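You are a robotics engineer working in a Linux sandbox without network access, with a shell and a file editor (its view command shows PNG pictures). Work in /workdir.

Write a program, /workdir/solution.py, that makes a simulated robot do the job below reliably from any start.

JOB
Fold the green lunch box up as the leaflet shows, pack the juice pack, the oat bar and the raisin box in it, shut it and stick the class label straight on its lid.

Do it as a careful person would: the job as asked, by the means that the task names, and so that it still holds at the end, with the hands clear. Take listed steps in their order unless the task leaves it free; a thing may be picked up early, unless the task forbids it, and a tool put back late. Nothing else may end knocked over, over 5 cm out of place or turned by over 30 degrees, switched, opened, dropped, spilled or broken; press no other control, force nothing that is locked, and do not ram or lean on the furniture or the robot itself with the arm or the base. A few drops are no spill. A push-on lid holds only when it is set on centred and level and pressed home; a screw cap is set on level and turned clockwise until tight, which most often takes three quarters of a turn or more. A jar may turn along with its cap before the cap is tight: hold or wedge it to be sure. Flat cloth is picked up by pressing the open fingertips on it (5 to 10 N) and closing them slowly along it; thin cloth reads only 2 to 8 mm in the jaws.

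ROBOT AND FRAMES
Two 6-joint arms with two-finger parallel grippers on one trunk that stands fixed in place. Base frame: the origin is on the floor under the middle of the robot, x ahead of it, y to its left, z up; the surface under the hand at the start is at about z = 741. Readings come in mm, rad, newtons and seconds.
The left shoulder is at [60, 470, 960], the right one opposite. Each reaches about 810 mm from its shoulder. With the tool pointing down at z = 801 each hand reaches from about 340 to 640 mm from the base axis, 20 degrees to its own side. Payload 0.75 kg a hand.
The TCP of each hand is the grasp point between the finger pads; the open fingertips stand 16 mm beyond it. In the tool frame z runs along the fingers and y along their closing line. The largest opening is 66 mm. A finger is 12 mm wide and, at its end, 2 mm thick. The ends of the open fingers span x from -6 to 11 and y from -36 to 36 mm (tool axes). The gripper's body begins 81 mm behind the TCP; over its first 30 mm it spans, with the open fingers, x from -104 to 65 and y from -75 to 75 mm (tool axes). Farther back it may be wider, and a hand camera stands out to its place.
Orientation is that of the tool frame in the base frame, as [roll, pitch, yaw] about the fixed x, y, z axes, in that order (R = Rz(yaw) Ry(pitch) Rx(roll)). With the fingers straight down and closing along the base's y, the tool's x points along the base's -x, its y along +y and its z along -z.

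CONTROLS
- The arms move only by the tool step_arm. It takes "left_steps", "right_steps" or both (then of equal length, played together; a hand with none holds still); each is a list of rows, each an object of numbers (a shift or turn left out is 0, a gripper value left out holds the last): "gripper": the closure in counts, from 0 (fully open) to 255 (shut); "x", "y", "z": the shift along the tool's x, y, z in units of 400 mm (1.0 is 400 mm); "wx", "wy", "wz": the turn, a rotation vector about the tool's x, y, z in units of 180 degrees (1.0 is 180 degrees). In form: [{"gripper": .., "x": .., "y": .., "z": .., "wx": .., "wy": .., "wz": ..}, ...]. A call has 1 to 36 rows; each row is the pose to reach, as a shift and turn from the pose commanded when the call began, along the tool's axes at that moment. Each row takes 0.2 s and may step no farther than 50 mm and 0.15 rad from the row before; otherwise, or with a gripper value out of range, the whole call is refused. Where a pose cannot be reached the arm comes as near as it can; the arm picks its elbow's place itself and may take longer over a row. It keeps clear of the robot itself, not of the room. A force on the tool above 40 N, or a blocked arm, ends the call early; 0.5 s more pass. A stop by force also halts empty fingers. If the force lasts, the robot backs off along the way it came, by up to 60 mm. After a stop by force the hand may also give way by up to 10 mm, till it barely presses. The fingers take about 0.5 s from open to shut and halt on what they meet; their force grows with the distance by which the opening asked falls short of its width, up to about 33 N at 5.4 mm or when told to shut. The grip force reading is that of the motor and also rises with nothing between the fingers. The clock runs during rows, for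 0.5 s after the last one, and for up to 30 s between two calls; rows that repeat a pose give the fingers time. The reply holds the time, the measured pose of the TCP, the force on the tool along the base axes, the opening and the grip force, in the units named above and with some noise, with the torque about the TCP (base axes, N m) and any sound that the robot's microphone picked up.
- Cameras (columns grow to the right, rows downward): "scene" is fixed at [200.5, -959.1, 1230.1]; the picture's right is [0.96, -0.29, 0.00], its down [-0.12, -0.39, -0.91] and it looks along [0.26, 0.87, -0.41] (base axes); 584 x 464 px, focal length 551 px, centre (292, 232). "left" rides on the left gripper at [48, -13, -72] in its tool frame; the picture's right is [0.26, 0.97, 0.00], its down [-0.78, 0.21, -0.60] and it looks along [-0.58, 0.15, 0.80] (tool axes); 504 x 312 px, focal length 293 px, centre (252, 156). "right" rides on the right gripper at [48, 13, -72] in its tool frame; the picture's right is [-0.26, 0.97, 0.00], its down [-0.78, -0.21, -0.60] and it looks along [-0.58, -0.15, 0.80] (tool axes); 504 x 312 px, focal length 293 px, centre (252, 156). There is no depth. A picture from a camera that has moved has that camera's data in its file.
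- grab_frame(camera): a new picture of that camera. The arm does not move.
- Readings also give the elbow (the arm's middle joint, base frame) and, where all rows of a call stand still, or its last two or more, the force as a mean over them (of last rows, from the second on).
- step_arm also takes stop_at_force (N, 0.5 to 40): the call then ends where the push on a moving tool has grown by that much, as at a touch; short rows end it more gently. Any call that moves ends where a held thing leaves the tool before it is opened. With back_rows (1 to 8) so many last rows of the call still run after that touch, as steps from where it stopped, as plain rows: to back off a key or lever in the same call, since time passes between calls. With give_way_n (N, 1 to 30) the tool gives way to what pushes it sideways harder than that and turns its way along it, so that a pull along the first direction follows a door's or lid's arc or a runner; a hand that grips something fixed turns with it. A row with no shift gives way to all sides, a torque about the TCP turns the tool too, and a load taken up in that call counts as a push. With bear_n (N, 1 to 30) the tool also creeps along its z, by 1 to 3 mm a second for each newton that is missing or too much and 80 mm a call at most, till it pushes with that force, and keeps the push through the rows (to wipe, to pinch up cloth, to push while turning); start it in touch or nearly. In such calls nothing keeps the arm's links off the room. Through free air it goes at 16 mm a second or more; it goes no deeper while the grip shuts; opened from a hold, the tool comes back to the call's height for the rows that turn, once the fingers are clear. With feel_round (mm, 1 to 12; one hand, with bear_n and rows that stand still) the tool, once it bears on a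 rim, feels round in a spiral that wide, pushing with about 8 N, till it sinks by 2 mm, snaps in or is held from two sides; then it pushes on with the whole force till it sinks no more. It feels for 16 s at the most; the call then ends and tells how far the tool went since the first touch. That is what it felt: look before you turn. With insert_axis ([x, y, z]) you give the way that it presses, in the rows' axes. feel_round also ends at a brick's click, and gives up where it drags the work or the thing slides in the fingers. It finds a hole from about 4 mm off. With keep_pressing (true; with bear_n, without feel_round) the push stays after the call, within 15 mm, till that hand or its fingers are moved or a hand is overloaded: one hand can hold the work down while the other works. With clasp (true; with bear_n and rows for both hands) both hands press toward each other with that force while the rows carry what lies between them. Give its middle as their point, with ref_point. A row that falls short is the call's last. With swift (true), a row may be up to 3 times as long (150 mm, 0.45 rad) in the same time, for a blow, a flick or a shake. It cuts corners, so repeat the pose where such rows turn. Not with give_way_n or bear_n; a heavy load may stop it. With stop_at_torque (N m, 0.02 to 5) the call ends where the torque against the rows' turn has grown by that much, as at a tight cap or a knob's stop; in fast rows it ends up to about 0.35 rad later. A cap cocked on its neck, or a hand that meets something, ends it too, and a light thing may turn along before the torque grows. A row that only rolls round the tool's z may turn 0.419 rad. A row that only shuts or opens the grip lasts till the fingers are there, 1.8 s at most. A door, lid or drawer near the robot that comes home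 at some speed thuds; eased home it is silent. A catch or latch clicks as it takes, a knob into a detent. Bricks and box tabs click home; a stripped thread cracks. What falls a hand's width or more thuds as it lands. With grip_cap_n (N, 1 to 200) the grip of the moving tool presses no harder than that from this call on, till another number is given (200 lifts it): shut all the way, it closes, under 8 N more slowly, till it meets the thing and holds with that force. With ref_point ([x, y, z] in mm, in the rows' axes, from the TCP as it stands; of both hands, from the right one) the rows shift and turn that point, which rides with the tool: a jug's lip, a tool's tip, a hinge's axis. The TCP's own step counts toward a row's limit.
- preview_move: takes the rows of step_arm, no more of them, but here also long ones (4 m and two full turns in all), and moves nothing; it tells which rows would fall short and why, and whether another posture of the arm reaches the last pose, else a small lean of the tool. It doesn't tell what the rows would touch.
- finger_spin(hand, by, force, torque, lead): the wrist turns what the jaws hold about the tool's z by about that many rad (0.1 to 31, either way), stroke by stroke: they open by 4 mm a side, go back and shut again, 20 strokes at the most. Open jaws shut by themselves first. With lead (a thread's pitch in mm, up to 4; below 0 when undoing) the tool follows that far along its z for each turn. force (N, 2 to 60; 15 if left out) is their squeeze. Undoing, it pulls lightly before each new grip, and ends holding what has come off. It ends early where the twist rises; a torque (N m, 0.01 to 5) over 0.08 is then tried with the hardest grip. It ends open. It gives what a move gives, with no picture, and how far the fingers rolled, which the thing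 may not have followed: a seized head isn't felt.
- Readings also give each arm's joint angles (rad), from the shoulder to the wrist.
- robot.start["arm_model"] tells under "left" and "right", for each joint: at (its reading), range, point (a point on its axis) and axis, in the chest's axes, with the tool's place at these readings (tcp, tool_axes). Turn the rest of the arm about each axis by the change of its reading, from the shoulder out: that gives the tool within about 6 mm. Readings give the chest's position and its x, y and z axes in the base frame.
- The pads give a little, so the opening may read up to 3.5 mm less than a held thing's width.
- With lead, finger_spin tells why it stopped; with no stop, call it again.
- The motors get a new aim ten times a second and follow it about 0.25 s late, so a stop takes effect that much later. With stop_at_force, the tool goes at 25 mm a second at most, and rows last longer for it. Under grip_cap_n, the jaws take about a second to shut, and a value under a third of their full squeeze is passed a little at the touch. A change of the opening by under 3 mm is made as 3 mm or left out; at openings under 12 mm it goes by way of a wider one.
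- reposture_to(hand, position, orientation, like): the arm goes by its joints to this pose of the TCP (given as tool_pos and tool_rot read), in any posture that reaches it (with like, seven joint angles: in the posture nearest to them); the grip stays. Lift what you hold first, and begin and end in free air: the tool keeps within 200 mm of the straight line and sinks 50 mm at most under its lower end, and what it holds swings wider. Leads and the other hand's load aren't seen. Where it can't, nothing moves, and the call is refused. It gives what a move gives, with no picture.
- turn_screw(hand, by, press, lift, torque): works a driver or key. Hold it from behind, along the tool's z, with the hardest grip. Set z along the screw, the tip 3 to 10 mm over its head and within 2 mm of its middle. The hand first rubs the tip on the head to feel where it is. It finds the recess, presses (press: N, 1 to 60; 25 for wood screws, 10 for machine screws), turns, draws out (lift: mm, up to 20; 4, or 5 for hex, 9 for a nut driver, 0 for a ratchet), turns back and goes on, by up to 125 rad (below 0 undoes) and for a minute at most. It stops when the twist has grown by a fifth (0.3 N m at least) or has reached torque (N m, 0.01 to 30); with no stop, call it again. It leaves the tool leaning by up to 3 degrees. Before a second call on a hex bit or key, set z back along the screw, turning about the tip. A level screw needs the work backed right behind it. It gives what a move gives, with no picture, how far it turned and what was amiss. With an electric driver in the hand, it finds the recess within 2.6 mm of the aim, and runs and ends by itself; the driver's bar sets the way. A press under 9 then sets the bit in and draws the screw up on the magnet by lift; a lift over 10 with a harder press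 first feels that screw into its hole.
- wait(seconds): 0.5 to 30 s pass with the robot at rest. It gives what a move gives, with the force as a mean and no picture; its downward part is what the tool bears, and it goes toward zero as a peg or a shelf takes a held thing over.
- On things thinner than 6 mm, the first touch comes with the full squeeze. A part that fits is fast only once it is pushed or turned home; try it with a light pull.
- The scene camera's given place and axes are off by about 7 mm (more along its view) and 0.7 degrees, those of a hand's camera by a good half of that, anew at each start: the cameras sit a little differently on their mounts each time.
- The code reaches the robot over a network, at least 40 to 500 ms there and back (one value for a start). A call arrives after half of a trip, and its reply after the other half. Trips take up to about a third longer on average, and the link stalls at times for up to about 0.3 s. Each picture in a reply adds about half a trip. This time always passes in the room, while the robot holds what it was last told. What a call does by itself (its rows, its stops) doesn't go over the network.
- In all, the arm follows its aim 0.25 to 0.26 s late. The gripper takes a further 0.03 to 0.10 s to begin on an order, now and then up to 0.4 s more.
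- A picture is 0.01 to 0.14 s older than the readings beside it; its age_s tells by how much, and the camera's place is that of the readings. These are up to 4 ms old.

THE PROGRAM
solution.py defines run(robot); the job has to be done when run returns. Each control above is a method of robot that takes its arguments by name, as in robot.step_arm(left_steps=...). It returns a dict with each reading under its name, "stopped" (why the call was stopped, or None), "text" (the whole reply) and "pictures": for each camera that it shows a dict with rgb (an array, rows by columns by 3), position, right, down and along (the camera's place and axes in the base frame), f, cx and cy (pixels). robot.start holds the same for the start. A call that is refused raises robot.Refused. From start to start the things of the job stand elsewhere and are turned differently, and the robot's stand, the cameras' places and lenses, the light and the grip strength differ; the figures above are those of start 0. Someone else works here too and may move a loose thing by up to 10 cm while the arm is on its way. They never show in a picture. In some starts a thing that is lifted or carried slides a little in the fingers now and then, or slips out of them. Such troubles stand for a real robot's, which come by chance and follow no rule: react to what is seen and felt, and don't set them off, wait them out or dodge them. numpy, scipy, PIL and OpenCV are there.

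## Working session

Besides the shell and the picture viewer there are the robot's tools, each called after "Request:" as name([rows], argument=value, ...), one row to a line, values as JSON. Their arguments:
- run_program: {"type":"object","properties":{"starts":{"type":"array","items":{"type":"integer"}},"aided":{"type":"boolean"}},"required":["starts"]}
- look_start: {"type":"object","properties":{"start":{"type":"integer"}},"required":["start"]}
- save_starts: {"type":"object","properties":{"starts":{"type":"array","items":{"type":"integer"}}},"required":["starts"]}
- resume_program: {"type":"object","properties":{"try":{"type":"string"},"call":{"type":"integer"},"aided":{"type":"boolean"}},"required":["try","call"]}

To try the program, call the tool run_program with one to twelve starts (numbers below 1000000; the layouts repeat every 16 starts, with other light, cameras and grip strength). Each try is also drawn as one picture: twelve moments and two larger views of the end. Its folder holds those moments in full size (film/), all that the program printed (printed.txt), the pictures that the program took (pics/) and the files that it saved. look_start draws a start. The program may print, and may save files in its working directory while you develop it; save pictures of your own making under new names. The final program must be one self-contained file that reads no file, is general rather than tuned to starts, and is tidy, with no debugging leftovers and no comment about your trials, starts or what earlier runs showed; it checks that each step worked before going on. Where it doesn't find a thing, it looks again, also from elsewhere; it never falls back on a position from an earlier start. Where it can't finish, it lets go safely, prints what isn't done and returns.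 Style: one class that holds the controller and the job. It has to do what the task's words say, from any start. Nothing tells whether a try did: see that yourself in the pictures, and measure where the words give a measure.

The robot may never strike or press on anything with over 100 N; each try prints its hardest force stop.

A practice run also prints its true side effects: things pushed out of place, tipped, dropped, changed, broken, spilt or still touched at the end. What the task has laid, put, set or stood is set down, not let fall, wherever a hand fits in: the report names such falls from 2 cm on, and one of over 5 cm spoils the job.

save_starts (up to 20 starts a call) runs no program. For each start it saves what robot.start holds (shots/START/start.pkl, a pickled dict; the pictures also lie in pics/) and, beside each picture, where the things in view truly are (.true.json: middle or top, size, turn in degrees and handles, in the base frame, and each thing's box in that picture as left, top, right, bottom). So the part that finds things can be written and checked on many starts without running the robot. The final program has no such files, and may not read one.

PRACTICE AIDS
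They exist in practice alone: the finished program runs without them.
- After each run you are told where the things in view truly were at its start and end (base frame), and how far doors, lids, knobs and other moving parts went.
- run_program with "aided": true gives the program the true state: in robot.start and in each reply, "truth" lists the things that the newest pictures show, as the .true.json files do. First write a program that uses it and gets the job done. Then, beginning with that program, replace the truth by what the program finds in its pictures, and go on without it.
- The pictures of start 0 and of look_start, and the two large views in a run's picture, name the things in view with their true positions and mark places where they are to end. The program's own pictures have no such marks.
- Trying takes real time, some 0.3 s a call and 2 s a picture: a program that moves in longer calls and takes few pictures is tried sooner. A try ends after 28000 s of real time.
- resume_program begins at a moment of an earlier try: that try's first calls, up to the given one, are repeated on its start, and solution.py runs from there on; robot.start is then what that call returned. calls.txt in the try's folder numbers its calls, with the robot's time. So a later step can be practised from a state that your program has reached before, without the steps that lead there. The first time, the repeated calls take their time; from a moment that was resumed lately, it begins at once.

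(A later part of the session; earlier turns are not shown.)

Request:
resume_program(try="101_start13", call=450, aided=true)

```text
start 13: the program ran to its end; ended at 1182 s after 74 calls; force stops 0; side effects: none; picture: runs/105_start13/film.png
truly, at the start (base frame, mm): green lunch box middle [417.0, -10.0, 735.0], turned 72.0 degrees; juice pack middle [352.0, -359.0, 749.0], turned -95.0 degrees; green lunch box inside top [413.0, -9.0, 737.0], turned 72.0 degrees; oat bar middle [495.0, -327.0, 742.0], turned 31.0 degrees; raisin box middle [261.0, -193.0, 743.0], turned 53.0 degrees; class label middle [493.0, 400.0, 809.0], turned -64.0 degrees; green lunch box back wall middle [337.0, 15.0, 735.0], turned to -0.0 degrees (shut 90.0, open 0.0); green lunch box right back ear middle [375.0, 127.0, 735.0], turned to 0.0 degrees (shut 90.0, open 0.0); green lunch box right lid wing middle [292.0, 143.0, 735.0], turned to 0.0 degrees (shut 90.0, open 0.0); green lunch box lid middle [260.0, 40.0, 735.0], turned to -0.0 degrees (shut 90.0, open 0.0); green lunch box right outer wall middle [455.0, 111.0, 735.0], turned to -0.0 degrees (shut 90.0, open 0.0); green lunch box right wall top middle [465.0, 142.0, 735.0], turned to 0.0 degrees (shut 90.0, open 0.0); green lunch box tuck flap middle [186.0, 63.0, 735.0], turned to -0.0 degrees (shut 90.0, open 0.0); green lunch box right inner wall middle [475.0, 172.0, 735.0], turned to 0.0 degrees (shut 90.0, open 0.0); green lunch box left back ear middle [303.0, -99.0, 735.0], turned to 0.0 degrees (shut 90.0, open 0.0); green lunch box left lid wing middle [227.0, -63.0, 735.0], turned to 0.0 degrees (shut 90.0, open 0.0)
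truly, at the end (base frame, mm): green lunch box middle [484.0, -38.0, 735.0], turned -44.0 degrees; juice pack middle [352.0, -362.0, 749.0], turned -94.0 degrees; oat bar middle [495.0, -327.0, 742.0], turned 31.0 degrees; raisin box middle [261.0, -193.0, 743.0], turned 53.0 degrees; class label middle [493.0, 400.0, 809.0], turned -64.0 degrees; green lunch box left inner wall middle [405.0, 37.0, 799.0], turned to 68.0 degrees (shut 90.0, open 0.0); green lunch box left lid wing middle [470.0, 104.0, 839.0], turned to 0.3 degrees (shut 90.0, open 0.0); green lunch box left wall top middle [386.0, 55.0, 784.0], turned to 37.3 degrees (shut 90.0, open 0.0); green lunch box left front ear middle [392.0, 5.0, 764.0], turned to 85.4 degrees (shut 90.0, open 0.0); green lunch box lid middle [548.0, 29.0, 839.0], turned to -0.6 degrees (shut 90.0, open 0.0); green lunch box left back ear middle [439.0, 63.0, 769.0], turned to 70.9 degrees (shut 90.0, open 0.0); green lunch box left outer wall middle [399.0, 42.0, 758.0], turned to 50.7 degrees (shut 90.0, open 0.0); green lunch box tuck flap middle [567.0, 49.0, 911.0], turned to 0.0 degrees (shut 90.0, open 0.0); green lunch box front wall middle [445.0, -79.0, 764.0], turned to 86.5 degrees (shut 90.0, open 0.0); green lunch box back wall middle [528.0, 8.0, 763.0], turned to 69.6 degrees (shut 90.0, open 0.0); green lunch box right front ear middle [532.0, -129.0, 764.0], turned to 83.3 degrees (shut 90.0, open 0.0)
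truly, parts that move: green lunch box back wall turns from 90 (shut) to 0 (open) degrees: -0 at the start, -0.1 to 140.3 on the way, 69.6 at the end; green lunch box right back ear turns from 90 (shut) to 0 (open) degrees: 0 at the start, -6.7 to 121.9 on the way, 71.2 at the end; green lunch box right lid wing turns from 90 (shut) to 0 (open) degrees: 0 at the start, 0 to 1.2 on the way, 1.1 at the end; green lunch box lid turns from 90 (shut) to 0 (open) degrees: -0 at the start, -0.9 to 0.2 on the way, -0.6 at the end; green lunch box right outer wall turns from 90 (shut) to 0 (open) degrees: -0 at the start, -4.3 to 91 on the way, 44.1 at the end; green lunch box right wall top turns from 90 (shut) to 0 (open) degrees: 0 at the start, 0 to 2.6 on the way, 0.8 at the end; green lunch box tuck flap turns from 90 (shut) to 0 (open) degrees: -0 at the start, -0 to -0 on the way, 0 at the end; green lunch box right inner wall turns from 90 (shut) to 0 (open) degrees: 0 at the start, 0 to 1.4 on the way, 0.9 at the end
```

```bash
cd /workdir/dev; ./o.sh zzz | tail -n +18
```

```text
  > 485 t1123 w61.8 p5 box 1 -2 3 0 lt=60 li=47
  > 487 t1125 w61.8 p3 box -0 -1 2 0 li=45
  > 489 t1127 w61.8 p3 box -2 0 2 0 lt=57 li=55
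  > 491 t1129 w45.3 p3 box -4 0 2 0 lo=86 li=57
  > 493 t1131 w45.0 p5 box -4 -2 2 0 li=62
  > 495 t1133 w40.2 p5 box -3 -1 1 0 lbe=88 lo=88 lt=46 li=90
  > 497 t1136 w35.1 p5 box -3 2 0 0 lt=39 li=102
  > 501 t1140 w30.9 p10 box -4 4 0 0 lt=35 li=110
  > 503 t1144 w30.0 p10 box -4 4 0 0 lfe=94 lbe=91 lo=91 lt=40 li=115
  > 505 t1148 w28.2 p10 box -4 4 0 0 lfe=89 lbe=89 lt=35 li=111
  > 507 t1152 w37.5 p16 box -4 7 1 0 ba=68 lt=31
  > 511 t1161 w27.9 p22 box -3 14 2 0 li=114
  > 513 t1164 w20.4 p22 box -3 14 1 0 li=112
  > 517 t1172 w15.6 p22 box -3 17 1 0 lt=28 li=114
  > 519 t1174 w65.4 p0 box 8 20 1 0 lfe=85 lbe=71 lo=51 lt=37 li=68
obs1 522 sr ok 112/157 mv 20 1 ba:69 lo:51 lt:-3 | d[-1.   1.7  1.5] -0.3 t0 fr=86 lfe=85 lbe=71 lt=37 li=68 rfe=83
  = 524 t1176 w65.4 p0 box -1 2 0 0
== MARK end 524 t 1176.4 cpu 6
```

```bash
cd /workdir/dev; python3 build.py 101_start13 s450 <<'E'
def test(j):
    j.watch=('lock','right')
    j.perform(j.rolling('left'))
E
```

```text
resume 101_start13 450
```

Request:
resume_program(try="101_start13", call=450, aided=true)

```text
start 13: the program ran to its end; ended at 1211 s after 61 calls; force stops 0; side effects: none; picture: runs/106_start13/film.png
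truly, at the start (base frame, mm): green lunch box middle [417.0, -10.0, 735.0], turned 72.0 degrees; juice pack middle [352.0, -359.0, 749.0], turned -95.0 degrees; green lunch box inside top [413.0, -9.0, 737.0], turned 72.0 degrees; oat bar middle [495.0, -327.0, 742.0], turned 31.0 degrees; raisin box middle [261.0, -193.0, 743.0], turned 53.0 degrees; class label middle [493.0, 400.0, 809.0], turned -64.0 degrees; green lunch box back wall middle [337.0, 15.0, 735.0], turned to -0.0 degrees (shut 90.0, open 0.0); green lunch box right back ear middle [375.0, 127.0, 735.0], turned to 0.0 degrees (shut 90.0, open 0.0); green lunch box right lid wing middle [292.0, 143.0, 735.0], turned to 0.0 degrees (shut 90.0, open 0.0); green lunch box lid middle [260.0, 40.0, 735.0], turned to -0.0 degrees (shut 90.0, open 0.0); green lunch box right outer wall middle [455.0, 111.0, 735.0], turned to -0.0 degrees (shut 90.0, open 0.0); green lunch box right wall top middle [465.0, 142.0, 735.0], turned to 0.0 degrees (shut 90.0, open 0.0); green lunch box tuck flap middle [186.0, 63.0, 735.0], turned to -0.0 degrees (shut 90.0, open 0.0); green lunch box right inner wall middle [475.0, 172.0, 735.0], turned to 0.0 degrees (shut 90.0, open 0.0); green lunch box left back ear middle [303.0, -99.0, 735.0], turned to 0.0 degrees (shut 90.0, open 0.0); green lunch box left lid wing middle [227.0, -63.0, 735.0], turned to 0.0 degrees (shut 90.0, open 0.0)
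truly, at the end (base frame, mm): green lunch box middle [466.0, -43.0, 735.0], turned -44.0 degrees; juice pack middle [352.0, -362.0, 749.0], turned -94.0 degrees; green lunch box inside top [469.0, -40.0, 737.0], turned -44.0 degrees; oat bar middle [495.0, -327.0, 742.0], turned 31.0 degrees; raisin box middle [261.0, -193.0, 743.0], turned 53.0 degrees; class label middle [493.0, 400.0, 809.0], turned -64.0 degrees; green lunch box tuck flap middle [524.0, 18.0, 921.0], turned to 0.0 degrees (shut 90.0, open 0.0); green lunch box right lid wing middle [593.0, -67.0, 845.0], turned to 1.1 degrees (shut 90.0, open 0.0); green lunch box right inner wall middle [585.0, -157.0, 801.0], turned to 0.9 degrees (shut 90.0, open 0.0); green lunch box lid middle [515.0, 8.0, 844.0], turned to -0.9 degrees (shut 90.0, open 0.0); green lunch box right wall top middle [569.0, -142.0, 778.0], turned to 0.7 degrees (shut 90.0, open 0.0); green lunch box right front ear middle [514.0, -134.0, 764.0], turned to 83.5 degrees (shut 90.0, open 0.0); green lunch box right back ear middle [563.0, -87.0, 766.0], turned to 77.0 degrees (shut 90.0, open 0.0); green lunch box right outer wall middle [552.0, -126.0, 756.0], turned to 44.1 degrees (shut 90.0, open 0.0); green lunch box front wall middle [427.0, -83.0, 764.0], turned to 87.2 degrees (shut 90.0, open 0.0); green lunch box back wall middle [506.0, -1.0, 764.0], turned to 81.3 degrees (shut 90.0, open 0.0)
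truly, parts that move: green lunch box back wall turns from 90 (shut) to 0 (open) degrees: -0 at the start, -0 to 92.6 on the way, 81.3 at the end; green lunch box right back ear turns from 90 (shut) to 0 (open) degrees: 0 at the start, 0 to 77 on the way, 77 at the end; green lunch box right lid wing turns from 90 (shut) to 0 (open) degrees: 0 at the start, 0 to 1.1 on the way, 1.1 at the end; green lunch box lid turns from 90 (shut) to 0 (open) degrees: -0 at the start, -0.9 to -0 on the way, -0.9 at the end; green lunch box right outer wall turns from 90 (shut) to 0 (open) degrees: -0 at the start, -0 to 44.1 on the way, 44.1 at the end; green lunch box right wall top turns from 90 (shut) to 0 (open) degrees: 0 at the start, 0 to 0.7 on the way, 0.7 at the end; green lunch box tuck flap turns from 90 (shut) to 0 (open) degrees: -0 at the start, -0 to -0 on the way, 0 at the end; green lunch box right inner wall turns from 90 (shut) to 0 (open) degrees: 0 at the start, 0 to 0.9 on the way, 0.9 at the end
```

```bash
cd /workdir/dev; ./o.sh
```

```text
# 106_start13
DO 450 t1089 right back wall l 32 left 1 @464 -45 -45 r655/7
  > 456 t1092 w30.0 p0 box -1 1 0 0 fr=87 ba=66 lfe=85 lbe=64 lo=42 rfe=84 rbe=71 ro=44
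  > 460 t1098 w1.8 p0 box -1 4 1 0 ba=92 lo=1
  > 465 t1111 w23.7 p0 box -0 3 1 0 ba=81 lbe=62 lo=12
  = 470 t1113 w66.0 p0 box 3 -2 0 0
obs2 474 sr FAIL 22/109 mv 0 0  | d[ 3.5 -2.1  1.5] 0.4 t0 ba=81 lbe=62 lo=12 lt=1
obs3 475 sr FAIL 25/101 mv 0 0  | d[ 3.5 -2.1  1.5] 0.4 t0 ba=81 lbe=62 lo=12 lt=1
obs5 482 sr FAIL 23/114 mv 0 0  | d[-0.7  2.5  1.4] -0.1 t0 lo=12 lt=1
obs6 483 sr FAIL 47/106 mv 0 0  | d[-0.7  2.5  1.4] -0.1 t0 lo=12 lt=1
obs8 490 sr FAIL 21/105 mv 0 0  | d[-0.7  2.2  1.4] -0.0 t0 lo=12 lt=1
obs9 491 sr FAIL 28/132 mv 0 0  | d[-0.7  2.2  1.4] -0.0 t0 lo=12 lt=1
obs11 498 sr FAIL 28/131 mv 0 0  | d[-0.5  2.1  1.4] -0.0 t0 lo=12 lt=1
obs12 499 sr FAIL 28/131 mv 0 0  | d[-0.5  2.1  1.4] -0.0 t0 lo=12 lt=1
obs14 506 sr FAIL 21/96 mv 0 0  | d[-0.5  2.9  1.4] 0.0 t0 fr=87 lo=12 lt=1
obs15 507 sr FAIL 28/131 mv 0 0  | d[-0.5  2.9  1.4] 0.0 t0 fr=87 lo=12 lt=1
test:2144 perform:2082 perform:937 perform:2082 perform:945 Setback('nothing stays in sight to lock the left wall')
== MARK end 511 t 1210.2 cpu 13
```

```bash
cd /workdir/dev; cat > pv.py <<'E'
# pv.py run cols scale n... : logged pictures by call number -> /tmp/m.png ; optional crop x0,y0,x1,y1 in CROP
import sys,glob,os,cv2,numpy as np
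d=min(glob.glob(f'/workdir/runs/{sys.argv[1]}*'),key=len); cols=int(sys.argv[2]); k=float(sys.argv[3])
F=sorted(glob.glob(d+'/pics/*.png'),key=lambda f:int(f.split('/')[-1].split('_')[0])); K=[int(l.split()[0]) for l in open(d+'/calls.txt') if 'grab_frame' in l]
ims=[]
for n in map(int,sys.argv[4:]):
    n=min(K[-len(F):],key=lambda m:abs(m-n)); im=cv2.imread(F[K.index(n)-len(K)])
    if os.environ.get('CROP') and im.shape[0]>400: x0,y0,x1,y1=map(int,os.environ['CROP'].split(',')); im=im[y0:y1,x0:x1]
    im=cv2.resize(im,None,fx=k,fy=k,interpolation=cv2.INTER_CUBIC if k>1 else cv2.INTER_AREA); cv2.putText(im,str(n),(2,12),0,.45,(0,255,255),1); ims.append(im)
h=max(i.shape[0] for i in ims);w=max(i.shape[1] for i in ims)
W=np.zeros((h*((len(ims)+cols-1)//cols),w*min(cols,len(ims)),3),np.uint8)
for k,i in enumerate(ims): W[h*(k//cols):][:i.shape[0],w*(k%cols):][:,:i.shape[1]]=i
cv2.imwrite('/tmp/m.png',W)
E
CROP=140,100,440,340 python3 pv.py 106_start13 3 1.3 456 460 465
```

```text
(no output)
```

View /tmp/m.png

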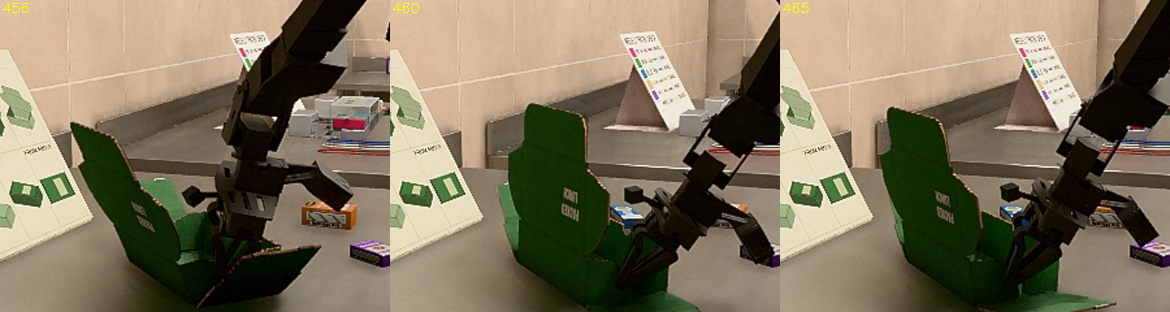

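```bash
cd /workdir/dev; cat > /tmp/e.py <<'E'
import sys; sys.path.insert(0,'/workdir/dev')
from ed import *
drop('ear_legs')
rep('''            return self.ear_legs(name, lean, flip, ways)

        peaks''','''            edge = np.interp(lean, (0, 40), (131, 145)) * x, np.interp(lean, (0, 40), (103.5, 95.5)) * y
            return self.grip_legs(name, edge, y * (90 - x * lean), flip, *ways, depth=20)

        peaks''')
rep('''        wall, x = self.panels[name].parent, self.panels[name].out[0]
''','''        wall = self.panels[name].parent
        x, y = self.panels[name].out[0], self.panels[wall].out[1]
''')
put('60','''
    def righting(self):
        """Sets the back wall upright by an ear. While it leans out, its ears stand too high for the side walls to close over them."""
        def plan(side, lean, flip):
            x, name = SIDES[side], f'{side} back ear'
            ways = self.there_and_back(lambda back, ear: self.pose_of(name, {'back': back, name: ear}),
                                       [(self.angle('back'), max(self.angle(name), 78)), (92, 95)], [(86, 85)])
            return self.grip_legs(name, (132 * x, 103), 90 - x * lean, flip, *ways, depth=16)

        def act(legs, **_):
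            self.lead(legs, push=3)
            self.expect({'back': 82}, 15)

        return Stroke('right the back wall', plan, act, choices(lean=(32, 45, 22), side=list(SIDES), flip=(1, -1)),
                      [f'{side} {part}' for side in SIDES for part in ('back ear', 'inner')])
''')
put('30','''
    def observe(self, views, doubts=None, scales=(5, 2.5, 1, 1)):
        """Updates the estimate from the views. The doubts give, for some creases, the largest angle that they may have."""
        doubts = doubts or {}
        steady = set(self.panels).difference(*map(self.carried_by, doubts))
        self.doubt(doubts)
        for lost in (False, True):
            state = self.state
            if lost:
                self.loosen(slide=40)
                state = self.search(views, state, 130, np.arange(-40, 41, 8))
            if doubts:
                state = self.fit(views, state, scales[:-1], steady)[0]
            for name in list(doubts) * min(len(doubts), 2):
                state = self.scan(views, state, name, doubts[name])
            state, covariance = self.fit(views, state, scales, self.panels)
            if self.explains(views, state, 0.3):
                for _ in range(2):
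                    name, better = self.stray_crease(views, state)
                    if not name:
                        break
                    self.doubt([name])
                    state, covariance = self.fit(views, better, scales, self.panels)
            if self.explains(views, state, 0.6):
                self.state, self.covariance = state, covariance
                return True
        return False

    def doubt(self, names):
        for name in names:
            self.covariance[self.panels[name].index, self.panels[name].index] += 20 ** 2

    def explains(self, views, state, share):
        """Whether that share of the rims shows where a guess has them."""
        expected, found = sum(self.agreement(view, state, self.panels) for view in views)
        self.quality = (expected, found)
        return found > max(share * expected, 15)

    def scan(self, views, state, name, most):
        """The guess with one crease at the angle that explains the views best."""
        angle = max(spread(0, most, 3), key=lambda angle: self.likeness(views, self.bent({name: angle}, state)) - 3 * abs(angle - self.angle(name)))
        return self.bent({name: angle}, state)

    def stray_crease(self, views, state):
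        """A crease that stands clearly elsewhere than a guess has it, or None, and the guess put right."""
        options = [(self.likeness(views, state) + 500, None, state)]
        for name in list(self.panels)[1:]:
            expected, found = sum(self.agreement(view, state, self.carried_by(name)) for view in views)
            if found < 0.5 * expected - 3 and name not in self.locked_creases():
                better = self.scan(views, state, name, 105)
                if np.abs(better - state).max() > 8:
                    options.append((self.likeness(views, better), name, better))
        return max(options, key=lambda option: option[0])[1:]
''')
drop('direction')
rep("                free = 1 - self.direction(*self.locked_creases())\n","                free = ~np.isin(range(STATES), [self.panels[name].index for name in self.locked_creases()])\n")
rep("np.diag(1 - free)","np.diag(~free)")
put('20','''
    def bent(self, angles, state=None):
        """The estimate, or a guess, with some creases at other angles."""
        state = (self.state if state is None else state).copy()
        for name, angle in angles.items():
            state[self.panels[name].index] = angle
        return state
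''')
rep("self.review([([name], 0, angle + spread) for name, angle in angles.items()], slide)","self.review({name: angle + spread for name, angle in angles.items()}, slide)")
rep("self.review([([name], 0, most) for name, most in zip(names, (95, 85, 125))] + [(['back'], 60, 92)], slide=20)","self.review(dict(zip(names, (95, 85, 125))), slide=20)")
rep("def review(self, doubts=(), slide","def review(self, doubts=None, slide")
E
python3 /tmp/e.py; cat > re.py.tmp <<'E'
E
rm re.py.tmp; cat > reobs.py <<'E'
# reobs.py run[:a-b]... : redo logged observations offline; prints those whose worst crease error or result differs
from core import *
TN={'front':'front wall','back':'back wall','lid':'lid','flap':'tuck flap'}
for _s in SIDES: TN.update({f'{_s} front ear':f'{_s} front ear',f'{_s} back ear':f'{_s} back ear',f'{_s} outer':f'{_s} outer wall',f'{_s} wing':f'{_s} lid wing'})
for a in sys.argv[1:]:
    run,_,rg=a.partition(':'); R=Replay(run); j=R.j; t0=time.time(); n=0
    ks=range(*[int(x)+i for i,x in enumerate(rg.split('-'))]) if rg else range(len(R.log['obs']))
    for k in ks:
        views=R.load(k); o=R.o; d=o['doubts']; n+=1
        if isinstance(d,(list,tuple)): d={x[0][0]:x[2] for x in d}
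        j.done={s for s in SIDES if j.angle(s+' inner')>80}
        ok=j.observe(views,d,*o['a'],**o['k']); T=o['seen']
        ch=[f"{m}:{o['after'][j.panels[m].index]:.0f}>{j.angle(m):.0f}({T[t]['now'] if t in T else -99:.0f})" for m,t in {**{m:'' for m in list(j.panels)[1:]},**TN}.items() if abs(o['after'][j.panels[m].index]-j.angle(m))>5]
        if ch or ok!=o['ok']: print(run,k,o['ok'],ok,'%d/%d'%j.quality[::-1],*ch)
    print(run,n,'obs %.1fs each'%((time.time()-t0)/n))
E
export OMP_NUM_THREADS=1 OPENBLAS_NUM_THREADS=1; (python3 reobs.py 106_start13 101_start4 > /tmp/a.txt 2>&1 &  python3 reobs.py 101_start5 105_start13 > /tmp/b.txt 2>&1; wait); cat /tmp/a.txt /tmp/b.txt; nproc
```

```text
106_start13 1 True True 135/140 left outer:45>14(12)
106_start13 2 False True 126/135 left outer:45>12(12)
106_start13 3 False True 126/134 left outer:45>13(12)
106_start13 4 True True 245/261 left outer:45>14(12)
106_start13 5 False True 136/145 left outer:45>13(12)
106_start13 6 False True 137/145 left outer:45>13(12)
106_start13 7 True True 261/278 left outer:45>14(12)
106_start13 8 False True 144/152 left outer:45>13(12)
106_start13 9 False True 140/149 left outer:45>13(12)
106_start13 10 True True 266/282 left outer:46>14(12)
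106_start13 11 False True 140/148 left outer:46>13(12)
106_start13 12 False True 140/148 left outer:46>13(12)
106_start13 13 True True 262/280 left outer:46>14(12)
106_start13 14 False True 140/149 left outer:46>13(12)
106_start13 15 False True 139/147 left outer:46>13(12)
106_start13 16 True True 260/277 left outer:45>14(12)
106_start13 17 obs 2.4s each
101_start4 46 True True 104/110 left front ear:11>5(-3)
101_start4 52 True True 77/92 front:79>84(84)
101_start4 78 True False 4/19
101_start4 101 True True 40/48 front:91>97(91) flap:105>53(53)
101_start4 102 True True 46/48 flap:91>72(72)
101_start4 103 True True 47/58 flap:91>66(72)
101_start4 104 True True 44/46 flap:90>61(61)
101_start4 105 obs 0.7s each
101_start5 24 True True 207/211 right front ear:32>-3(-99)
101_start5 25 True True 121/137 right front ear:31>-2(-99)
101_start5 26 True True 97/104 right front ear:31>-2(-3)
101_start5 27 True True 130/148 right front ear:32>-2(-99)
101_start5 28 True True 77/97 lid:-0>7(-1)
101_start5 72 obs 0.7s each
105_start13 1 True True 135/152 left top:-3>26(-99) left inner:1>77(-99)
105_start13 2 obs 3.3s each
1
```

```bash
cd /workdir/dev; sed -i 's/def observe(s,views,doubts=(),/def observe(s,views,doubts=None,/' harness.py; python3 build.py 101_start13 s450 <<'E'
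def test(j):
    j.watch=('lock','right')
    j.perform(j.rolling('left'))
E
```

```text
resume 101_start13 450
```

Request:
resume_program(try="101_start13", call=450, aided=true)

```text
start 13: the program ran to its end; ended at 1295 s after 104 calls; force stops 0; side effects: none; picture: runs/107_start13/film.png
truly, at the start (base frame, mm): green lunch box middle [417.0, -10.0, 735.0], turned 72.0 degrees; juice pack middle [352.0, -359.0, 749.0], turned -95.0 degrees; green lunch box inside top [413.0, -9.0, 737.0], turned 72.0 degrees; oat bar middle [495.0, -327.0, 742.0], turned 31.0 degrees; raisin box middle [261.0, -193.0, 743.0], turned 53.0 degrees; class label middle [493.0, 400.0, 809.0], turned -64.0 degrees; green lunch box back wall middle [337.0, 15.0, 735.0], turned to -0.0 degrees (shut 90.0, open 0.0); green lunch box right back ear middle [375.0, 127.0, 735.0], turned to 0.0 degrees (shut 90.0, open 0.0); green lunch box right lid wing middle [292.0, 143.0, 735.0], turned to 0.0 degrees (shut 90.0, open 0.0); green lunch box lid middle [260.0, 40.0, 735.0], turned to -0.0 degrees (shut 90.0, open 0.0); green lunch box right outer wall middle [455.0, 111.0, 735.0], turned to -0.0 degrees (shut 90.0, open 0.0); green lunch box right wall top middle [465.0, 142.0, 735.0], turned to 0.0 degrees (shut 90.0, open 0.0); green lunch box tuck flap middle [186.0, 63.0, 735.0], turned to -0.0 degrees (shut 90.0, open 0.0); green lunch box right inner wall middle [475.0, 172.0, 735.0], turned to 0.0 degrees (shut 90.0, open 0.0); green lunch box left back ear middle [303.0, -99.0, 735.0], turned to 0.0 degrees (shut 90.0, open 0.0); green lunch box left lid wing middle [227.0, -63.0, 735.0], turned to 0.0 degrees (shut 90.0, open 0.0)
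truly, at the end (base frame, mm): green lunch box middle [486.0, -74.0, 735.0], turned -43.0 degrees; juice pack middle [352.0, -362.0, 749.0], turned -94.0 degrees; green lunch box inside top [489.0, -71.0, 737.0], turned -43.0 degrees; oat bar middle [495.0, -327.0, 742.0], turned 31.0 degrees; raisin box middle [261.0, -193.0, 743.0], turned 53.0 degrees; class label middle [493.0, 400.0, 809.0], turned -64.0 degrees; green lunch box left inner wall middle [408.0, 0.0, 795.0], turned to 70.2 degrees (shut 90.0, open 0.0); green lunch box left lid wing middle [460.0, 56.0, 844.0], turned to 0.3 degrees (shut 90.0, open 0.0); green lunch box left wall top middle [388.0, 19.0, 784.0], turned to 42.2 degrees (shut 90.0, open 0.0); green lunch box left back ear middle [439.0, 22.0, 767.0], turned to 77.1 degrees (shut 90.0, open 0.0); green lunch box left outer wall middle [401.0, 7.0, 758.0], turned to 50.5 degrees (shut 90.0, open 0.0); green lunch box lid middle [539.0, -18.0, 843.0], turned to -0.3 degrees (shut 90.0, open 0.0); green lunch box front wall middle [447.0, -115.0, 764.0], turned to 84.1 degrees (shut 90.0, open 0.0); green lunch box tuck flap middle [550.0, -6.0, 919.0], turned to -0.0 degrees (shut 90.0, open 0.0); green lunch box back wall middle [527.0, -30.0, 764.0], turned to 78.3 degrees (shut 90.0, open 0.0); green lunch box right front ear middle [534.0, -165.0, 765.0], turned to 83.1 degrees (shut 90.0, open 0.0)
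truly, parts that move: green lunch box back wall turns from 90 (shut) to 0 (open) degrees: -0 at the start, -0 to 92.4 on the way, 78.3 at the end; green lunch box right back ear turns from 90 (shut) to 0 (open) degrees: 0 at the start, 0 to 87.9 on the way, 74.3 at the end; green lunch box right lid wing turns from 90 (shut) to 0 (open) degrees: 0 at the start, 0 to 1.1 on the way, 1.1 at the end; green lunch box lid turns from 90 (shut) to 0 (open) degrees: -0 at the start, -2.6 to -0 on the way, -0.3 at the end; green lunch box right outer wall turns from 90 (shut) to 0 (open) degrees: -0 at the start, -0 to 43.6 on the way, 43.1 at the end; green lunch box right wall top turns from 90 (shut) to 0 (open) degrees: 0 at the start, 0 to 0 on the way, 0 at the end; green lunch box tuck flap turns from 90 (shut) to 0 (open) degrees: -0 at the start, -0 to -0 on the way, -0 at the end; green lunch box right inner wall turns from 90 (shut) to 0 (open) degrees: 0 at the start, 0 to 0 on the way, 0 at the end
```

```bash
cd /workdir/dev; ./o.sh; cat > /tmp/e.py <<'E'
import sys; sys.path.insert(0,'/workdir/dev')
from ed import *
rep("base=self.pose_of('lid', {'lid': lid}), **place)","base=self.pose_of('lid', {'lid': max(lid, min(self.angle('lid') + 2, 52))}), **place)")
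rep("((10, 60, -20, 56), (12, 88","((10, max(self.angle('flap'), 60), -20, 56), (12, 88")
E
python3 /tmp/e.py; python3 build.py 101_start4 s828 <<'E'
def test(j):
    j.watch=('shut',); j.state=j.bent(j.locked_creases())
    j.review({'lid':92})
    j.perform(*j.lid_strokes())
E
```

```text
# 107_start13
DO 450 t1088 right back wall l 32 left -1 @463 -46 -45 r655/7
  > 456 t1092 w30.0 p0 box -0 2 0 0 fr=87 ba=66 lfe=85 lbe=67 lo=48 rfe=84 rbe=71 ro=44
  > 458 t1094 w1.8 p0 box -2 3 0 0 lbe=78
  > 460 t1097 w1.8 p0 box -0 5 1 1 ba=92 lid=-3 lbe=94 rbe=88
  > 465 t1111 w23.7 p0 box 2 5 2 0 ba=80 lbe=77 rbe=76
  = 470 t1113 w66.0 p0 box -0 2 0 0
DO 470 t1129 lock left wall r 22 -1 @467 -47 -43 r587/-89
  > 478 t1136 w2.7 p0 box 5 2 0 0 ba=76 lid=-1 lbe=80 lo=62 lt=6 li=6
  > 480 t1140 w3.0 p0 box 3 4 0 0 lfe=89 lbe=88 lo=85 lt=35 li=16 rbe=72
  > 482 t1142 w3.3 p8 box 2 2 0 0 lo=81 lt=50
  > 484 t1143 w9.3 p8 box 2 2 0 0 lbe=90 lo=88 li=13
  > 486 t1145 w13.8 p8 box 2 2 0 0 lt=58 li=15
  > 488 t1146 w11.7 p8 box 4 3 0 0 lo=86 lt=66
  > 490 t1149 w25.8 p8 box 5 4 0 0 lt=70
  > 492 t1151 w32.4 p8 box 5 3 0 0 lt=72
  > 494 t1153 w36.0 p8 box 6 4 0 0 lt=75
  > 496 t1156 w35.4 p8 box 7 3 0 0 lbe=98 lo=89 lt=72 li=24
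  > 498 t1159 w6.3 p8 box 12 -3 2 0 lbe=88 lo=84 lt=76 li=20
  > 500 t1162 w6.3 p8 box 11 -5 2 0 lt=72 li=32
  > 502 t1163 w6.3 p5 box 11 -4 2 0 li=29
  > 504 t1168 w62.1 p5 box 9 -4 2 0 lt=74 li=26
  > 506 t1170 w62.1 p5 box 9 -4 2 0 lt=70 li=38
  > 508 t1172 w62.1 p5 box 8 -3 1 0 lt=65 li=51
  > 510 t1175 w45.3 p5 box 2 -3 1 0 ba=77 lo=86
  > 512 t1177 w41.4 p5 box 0 -3 1 0 lo=88 li=70
  > 514 t1179 w41.7 p3 box 0 -3 1 0 rbe=73
  > 516 t1181 w34.5 p3 box 2 -3 0 0 lt=62 li=85
  > 518 t1184 w8.1 p10 box 6 -2 -1 0 ba=79 lbe=90 lo=90 lt=59 li=121
  > 520 t1186 w14.4 p0 box -2 -5 -1 4 lt=56 li=118
  > 522 t1192 w8.7 p0 box 1 -4 0 0 lt=60 rbe=76
  > 527 t1205 w8.7 p21 box 3 -12 0 0 ba=82 lt=65 li=115
  > 529 t1213 w9.0 p22 box 3 -12 0 0 lt=67 li=113
  > 531 t1222 w11.1 p23 box 2 -13 0 0 lt=71 li=109
  > 539 t1256 w23.1 p28 box 3 -12 0 0 lt=69 li=111
  > 545 t1281 w30.9 p32 box 3 -10 0 0 fr=85 lt=66 li=114
  > 549 t1286 w66.0 p0 box 30 -7 0 0 ba=79 lfe=85 lbe=78 lo=50 lt=42 li=70 rbe=74
  = 554 t1288 w66.0 p0 box -0 1 1 0
== MARK end 554 t 1287.8 cpu 10
resume 101_start4 828
```

Request:
resume_program(try="101_start4", call=828, aided=true)

```text
start 4: the program ran to its end; ended at 1758 s after 54 calls; force stops 0; side effects: none; picture: runs/108_start4/film.png
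truly, at the start (base frame, mm): green lunch box middle [355.0, -97.0, 744.0], turned -100.0 degrees; juice pack middle [627.0, -315.0, 758.0], turned 110.0 degrees; green lunch box inside top [359.0, -98.0, 746.0], turned -100.0 degrees; oat bar middle [361.0, -508.0, 751.0], turned -81.0 degrees; raisin box middle [355.0, -367.0, 752.0], turned -63.0 degrees; class label middle [623.0, 246.0, 818.0], turned -86.0 degrees; green lunch box left outer wall middle [377.0, 29.0, 744.0], turned to -0.0 degrees (shut 90.0, open 0.0); green lunch box left wall top middle [382.0, 60.0, 744.0], turned to 0.0 degrees (shut 90.0, open 0.0); green lunch box left front ear middle [295.0, 33.0, 744.0], turned to -0.0 degrees (shut 90.0, open 0.0); green lunch box left inner wall middle [387.0, 92.0, 744.0], turned to 0.0 degrees (shut 90.0, open 0.0); green lunch box right inner wall middle [323.0, -286.0, 744.0], turned to 0.0 degrees (shut 90.0, open 0.0); green lunch box right wall top middle [329.0, -255.0, 744.0], turned to 0.0 degrees (shut 90.0, open 0.0); green lunch box left back ear middle [456.0, 6.0, 744.0], turned to 0.0 degrees (shut 90.0, open 0.0); green lunch box right outer wall middle [334.0, -223.0, 744.0], turned to -0.0 degrees (shut 90.0, open 0.0); green lunch box front wall middle [274.0, -83.0, 744.0], turned to -0.0 degrees (shut 90.0, open 0.0); green lunch box right back ear middle [416.0, -228.0, 744.0], turned to 0.0 degrees (shut 90.0, open 0.0)
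truly, at the end (base frame, mm): green lunch box middle [413.0, -256.0, 744.0], turned -146.0 degrees; juice pack middle [360.0, -287.0, 761.0], turned 32.0 degrees; class label middle [623.0, 246.0, 818.0], turned -86.0 degrees; green lunch box tuck flap middle [379.0, -207.0, 849.0], turned to 52.3 degrees (shut 90.0, open 0.0); green lunch box right lid wing middle [339.0, -303.0, 813.0], turned to 88.1 degrees (shut 90.0, open 0.0); green lunch box right wall top middle [335.0, -310.0, 803.0], turned to 77.3 degrees (shut 90.0, open 0.0); green lunch box lid middle [418.0, -263.0, 830.0], turned to 56.4 degrees (shut 90.0, open 0.0); green lunch box right inner wall middle [338.0, -308.0, 775.0], turned to 101.9 degrees (shut 90.0, open 0.0); green lunch box right outer wall middle [332.0, -312.0, 774.0], turned to 89.7 degrees (shut 90.0, open 0.0); green lunch box right back ear middle [351.0, -334.0, 771.0], turned to 89.5 degrees (shut 90.0, open 0.0); green lunch box front wall middle [383.0, -212.0, 773.0], turned to 90.9 degrees (shut 90.0, open 0.0); green lunch box back wall middle [443.0, -300.0, 773.0], turned to 91.3 degrees (shut 90.0, open 0.0); green lunch box left lid wing middle [483.0, -204.0, 813.0], turned to 88.1 degrees (shut 90.0, open 0.0); green lunch box left wall top middle [492.0, -202.0, 803.0], turned to 83.3 degrees (shut 90.0, open 0.0); green lunch box left front ear middle [475.0, -178.0, 772.0], turned to 89.5 degrees (shut 90.0, open 0.0); green lunch box left inner wall middle [488.0, -204.0, 775.0], turned to 96.0 degrees (shut 90.0, open 0.0)
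truly, parts that move: green lunch box left outer wall turns from 90 (shut) to 0 (open) degrees: -0 at the start, -1.3 to 90.9 on the way, 89.6 at the end; green lunch box left wall top turns from 90 (shut) to 0 (open) degrees: 0 at the start, -0.1 to 96 on the way, 83.3 at the end; green lunch box left front ear turns from 90 (shut) to 0 (open) degrees: -0 at the start, -15.8 to 139.2 on the way, 89.5 at the end; green lunch box left inner wall turns from 90 (shut) to 0 (open) degrees: 0 at the start, 0 to 98.9 on the way, 96 at the end; green lunch box right inner wall turns from 90 (shut) to 0 (open) degrees: 0 at the start, 0 to 120.7 on the way, 101.9 at the end; green lunch box right wall top turns from 90 (shut) to 0 (open) degrees: 0 at the start, 0 to 79.4 on the way, 77.3 at the end; green lunch box left back ear turns from 90 (shut) to 0 (open) degrees: 0 at the start, -1.3 to 128.8 on the way, 89.5 at the end; green lunch box right outer wall turns from 90 (shut) to 0 (open) degrees: -0 at the start, -7.7 to 91.2 on the way, 89.7 at the end
```

```bash
cd /workdir/dev; ./o.sh zzz
```

```text
# 108_start4
obs0 833 srr ok 164/180 mv 10 0 tip:1 ba:93 lid:46 fl:76 | d[-4.2 -1.5  3.7] 0.8 t0 fr=91 lid=48 fl=72 lt=83 li=96 lw=88 rt=77 ri=102
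obs1 837 sr ok 53/57 mv 0 -0  | d[-4.6 -1.6  3.7] 0.9 t0 fr=91 lid=48 fl=72 lt=83 li=96 lw=88 rt=77 ri=102
DO 834 t1709 shut lid r 0 0 1 @401 -252 -145 r405/-178
  > 839 t1712 w55.9 p0 box -5 -2 1 0 fr=91 ba=91 lid=48 fl=72 lfe=90 lbe=90 lo=90 lt=83 li=96 lw=88 rfe=90 rbe=90 ro=90 rt=77 ri=102 rw=88
  > 841 t1714 w55.9 p0 box -5 -2 1 0 fl=75
  > 843 t1716 w56.1 p0 box -5 -1 1 0 lid=50 fl=82
  > 845 t1718 w50.1 p0 box -6 8 0 0 lid=52 fl=88
  > 847 t1720 w40.7 p0 box -5 10 0 0 lid=55 fl=85
  > 855 t1725 w36.8 p0 box -6 10 -1 0 lid=61
  > 857 t1727 w36.8 p0 box -6 10 -1 0 lid=66
  > 859 t1729 w37.3 p0 box -6 10 -1 0 lid=72
  > 861 t1731 w41.4 p0 box -6 10 -1 0 lid=75 fl=73
  > 863 t1733 w41.4 p0 box -6 10 -1 0 lid=78
  > 865 t1734 w40.9 p5 box -6 10 -1 0 lid=81
  > 867 t1736 w40.9 p5 box -6 10 -1 0 lid=85 fl=57
  > 869 t1738 w40.7 p5 box -7 11 -1 0 fl=43
  > 871 t1739 w40.2 p10 box -7 10 -1 0 lid=87 fl=37
  > 873 t1740 w40.2 p14 box -7 10 -1 0 fl=34
  > 876 t1751 w41.2 p0 box -7 10 -1 0 lid=56 fl=52
obs2 880 srr ok 163/186 mv 12 -1 lid:54 fl:56 | d[-4.5 -1.8  3.7] 0.1 t0 fr=91 lid=56 fl=52 lt=83 li=96 lw=88 rt=77 ri=102
  = 882 t1754 w66.0 p0 box -4 -2 0 0
== MARK end 882 t 1754.2 cpu 7
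```

```bash
cd /workdir/dev; cat > /tmp/e.py <<'E'
import sys; sys.path.insert(0,'/workdir/dev')
from ed import *
rep("max(lid, min(self.angle('lid') + 2, 52))})","max(lid, self.angle('lid') + 2)})")
put('80','''
    def curling_flap(self):
        """Bends the flap forward and the lid back, also a lid that would not shut and has taken a set."""
        lid, flap = self.angle('lid'), self.angle('flap')
        back = max(lid - 48, -10)

        def plan(peak, lean, flip):
            ways = self.there_and_back(lambda lid, angle: self.pose_of('flap', {'lid': lid, 'flap': angle}),
                                       [(lid, min(flap, 90 - lid)), (back, peak)], [(max(lid - 22, 0), self.spring_back(peak))])
            return self.grip_legs('flap', (0.7 * lean, 271.3), 90 - lean, flip, *ways, depth=24)

        return self.bending('flap', plan, choices(peak=(90 - back,), lean=(0, 30, -30), flip=(1, -1)), push=6, early=True, also=['lid'])
''')
rep("self.curling_flap() if self.angle('flap') < 38 else","self.curling_flap() if self.angle('flap') < 38 or self.angle('lid') > 16 else")
rep(", push=6, early=True, also=['lid'])",", push=6, early=True)")
rep('''        if 6 < self.width() < 10:
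            self.insist(legs['regrip'], dwell=2)
            self.insist(legs['regrip'][-1:], dwell=3, push=20)
            for i, (pose, _) in enumerate(legs['lean']):
                latched = self.clicks >= clicks + 2
                self.insist([(pose, 0)], swing=0.1, push=21 + 1.2 * i)
                if latched:
                    break
            self.insist([(pose, self.width() + 20)], dwell=3, push=self.push / 2)
''','''        for _ in range(4 * (6 < self.width() < 10)):
            self.insist(legs['regrip'], dwell=2)
            self.insist(legs['regrip'][-1:], dwell=3, push=20)
            for i, (pose, _) in enumerate(legs['lean']):
                latched = self.clicks >= clicks + 2
                self.insist([(pose, 0)], swing=0.1, push=21 + 1.2 * i)
                if latched:
                    break
            if self.clicks >= clicks + 2:
                self.insist([(pose, self.width() + 20)], dwell=3, push=self.push / 2)
                break
            self.insist(legs['lean'][::-1] + legs['regrip'][-1:], swing=1, push=10)
''')
E
python3 /tmp/e.py; python3 build.py 107_start13 s470 <<'E'
def test(j):
    j.watch=('lock','right'); j.verbose=1
    j.perform(j.rolling('left')._replace(after=None))
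E
```

```text
resume 107_start13 470
```

Request:
resume_program(try="107_start13", call=470, aided=true)

```text
start 13: the program ran to its end; ended at 1264 s after 87 calls; force stops 0; side effects: none; picture: runs/109_start13/film.png
truly, at the start (base frame, mm): green lunch box middle [417.0, -10.0, 735.0], turned 72.0 degrees; juice pack middle [352.0, -359.0, 749.0], turned -95.0 degrees; green lunch box inside top [413.0, -9.0, 737.0], turned 72.0 degrees; oat bar middle [495.0, -327.0, 742.0], turned 31.0 degrees; raisin box middle [261.0, -193.0, 743.0], turned 53.0 degrees; class label middle [493.0, 400.0, 809.0], turned -64.0 degrees; green lunch box back wall middle [337.0, 15.0, 735.0], turned to -0.0 degrees (shut 90.0, open 0.0); green lunch box right back ear middle [375.0, 127.0, 735.0], turned to 0.0 degrees (shut 90.0, open 0.0); green lunch box right lid wing middle [292.0, 143.0, 735.0], turned to 0.0 degrees (shut 90.0, open 0.0); green lunch box lid middle [260.0, 40.0, 735.0], turned to -0.0 degrees (shut 90.0, open 0.0); green lunch box right outer wall middle [455.0, 111.0, 735.0], turned to -0.0 degrees (shut 90.0, open 0.0); green lunch box right wall top middle [465.0, 142.0, 735.0], turned to 0.0 degrees (shut 90.0, open 0.0); green lunch box tuck flap middle [186.0, 63.0, 735.0], turned to -0.0 degrees (shut 90.0, open 0.0); green lunch box right inner wall middle [475.0, 172.0, 735.0], turned to 0.0 degrees (shut 90.0, open 0.0); green lunch box left back ear middle [303.0, -99.0, 735.0], turned to 0.0 degrees (shut 90.0, open 0.0); green lunch box left lid wing middle [227.0, -63.0, 735.0], turned to 0.0 degrees (shut 90.0, open 0.0)
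truly, at the end (base frame, mm): green lunch box middle [477.0, -64.0, 735.0], turned -44.0 degrees; juice pack middle [352.0, -362.0, 749.0], turned -94.0 degrees; green lunch box inside top [480.0, -61.0, 737.0], turned -44.0 degrees; oat bar middle [495.0, -327.0, 742.0], turned 31.0 degrees; raisin box middle [261.0, -193.0, 743.0], turned 53.0 degrees; class label middle [493.0, 400.0, 809.0], turned -64.0 degrees; green lunch box tuck flap middle [523.0, -16.0, 923.0], turned to -0.0 degrees (shut 90.0, open 0.0); green lunch box right lid wing middle [597.0, -96.0, 846.0], turned to 1.1 degrees (shut 90.0, open 0.0); green lunch box lid middle [520.0, -20.0, 846.0], turned to -0.7 degrees (shut 90.0, open 0.0); green lunch box right inner wall middle [597.0, -179.0, 800.0], turned to 0.8 degrees (shut 90.0, open 0.0); green lunch box right wall top middle [580.0, -164.0, 777.0], turned to 0.6 degrees (shut 90.0, open 0.0); green lunch box right front ear middle [526.0, -155.0, 764.0], turned to 83.2 degrees (shut 90.0, open 0.0); green lunch box right back ear middle [570.0, -109.0, 764.0], turned to 82.2 degrees (shut 90.0, open 0.0); green lunch box right outer wall middle [564.0, -147.0, 755.0], turned to 43.1 degrees (shut 90.0, open 0.0); green lunch box front wall middle [439.0, -104.0, 764.0], turned to 87.5 degrees (shut 90.0, open 0.0); green lunch box back wall middle [516.0, -24.0, 764.0], turned to 86.7 degrees (shut 90.0, open 0.0)
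truly, parts that move: green lunch box back wall turns from 90 (shut) to 0 (open) degrees: -0 at the start, -0 to 92.4 on the way, 86.7 at the end; green lunch box right back ear turns from 90 (shut) to 0 (open) degrees: 0 at the start, 0 to 87.9 on the way, 82.2 at the end; green lunch box right lid wing turns from 90 (shut) to 0 (open) degrees: 0 at the start, 0 to 1.1 on the way, 1.1 at the end; green lunch box lid turns from 90 (shut) to 0 (open) degrees: -0 at the start, -2.6 to -0 on the way, -0.7 at the end; green lunch box right outer wall turns from 90 (shut) to 0 (open) degrees: -0 at the start, -0 to 43.6 on the way, 43.1 at the end; green lunch box right wall top turns from 90 (shut) to 0 (open) degrees: 0 at the start, 0 to 0.6 on the way, 0.6 at the end; green lunch box tuck flap turns from 90 (shut) to 0 (open) degrees: -0 at the start, -0 to -0 on the way, -0 at the end; green lunch box right inner wall turns from 90 (shut) to 0 (open) degrees: 0 at the start, 0 to 0.8 on the way, 0.8 at the end
```

```bash
cd /workdir/dev; N=400 ./o.sh | awk '/w 0\/8/{f=1} f' | sed -z 's/\n  > [0-9]* t[0-9]* w[0-9.]* p[0-9]*/ |/g' | head -60
```

```text
  mv 525 err [3.2 0.5 3.3] F [ 2. -6. 16.] w 0/8.1 32 p10 | box 3 1 -1 0 ba=79 lbe=90 lo=90 lt=58 li=121
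  mv 527 err [1.5 2.4 2.7] F [-2. 12. -6.] w 14/14.4 1 p0 | box -1 -0 -1 3 lt=55 li=118
  mv 529 err [1.8 1.6 2.2] F [-1.  8. -6.] w 0/8.1 32 p0 | box 3 0 0 1 lt=59 li=121 rbe=76
  mv 531 err [ 1.7 -3.9 -7. ] F [-1.  4. 14.] w 0/8.1 32 p20
  mv 534 err [ 2.7 -5.8 -7. ] F [-2. 11.  5.] w 0/8.4 33 p21 | box 3 -6 0 0 ba=81 lt=63 li=117
  mv 536 err [ 4.4 -5.8 -7.1] F [-1.  5.  4.] w 0/9.0 33 p22 | box 3 -6 0 0 lt=66 li=114
  mv 538 err [ 4.2 -6.7 -8.3] F [ 0. -0. 14.] w 0/10.8 33 p23 | box 2 -7 0 0 lt=69 li=111 rbe=77
  mv 540 err [  3.4  -7.2 -10.3] F [ 0.  1. 18.] w 0/14.1 33 p25 | box 2 -7 1 0 lt=75 li=105
  ! 542 heard: click, click
  mv 542 err [  3.1  -7.6 -11.3] F [-0. -4. 20.] w 0/17.1 33 p26 | box 2 -7 1 0 ba=83 lt=80 li=101
  mv 544 err [  2.3  -7.5 -12.8] F [-1. -4. 19.] w 0/20.1 33 p27 | box 2 -7 1 0 lt=82 li=99 rbe=79
  mv 546 err [ 1.5 -5.4 -8.4] F [-0.  3. -3.] w 40/40.5 0 p14 | box 9 -5 0 0 ba=86 rbe=82
  mv 548 err [ 0.9 -0.2  1.7] F [ 0.  1. -6.] w 66/65.7 0 p0
  mv 550 err [-0.5 -0.5  0.2] F [-0.  1. -5.] w 66/65.7 0 p0
  = 557 t1262 w65.7 p0 box -1 1 0 0
== MARK end 557 t 1262.5 cpu 3
```

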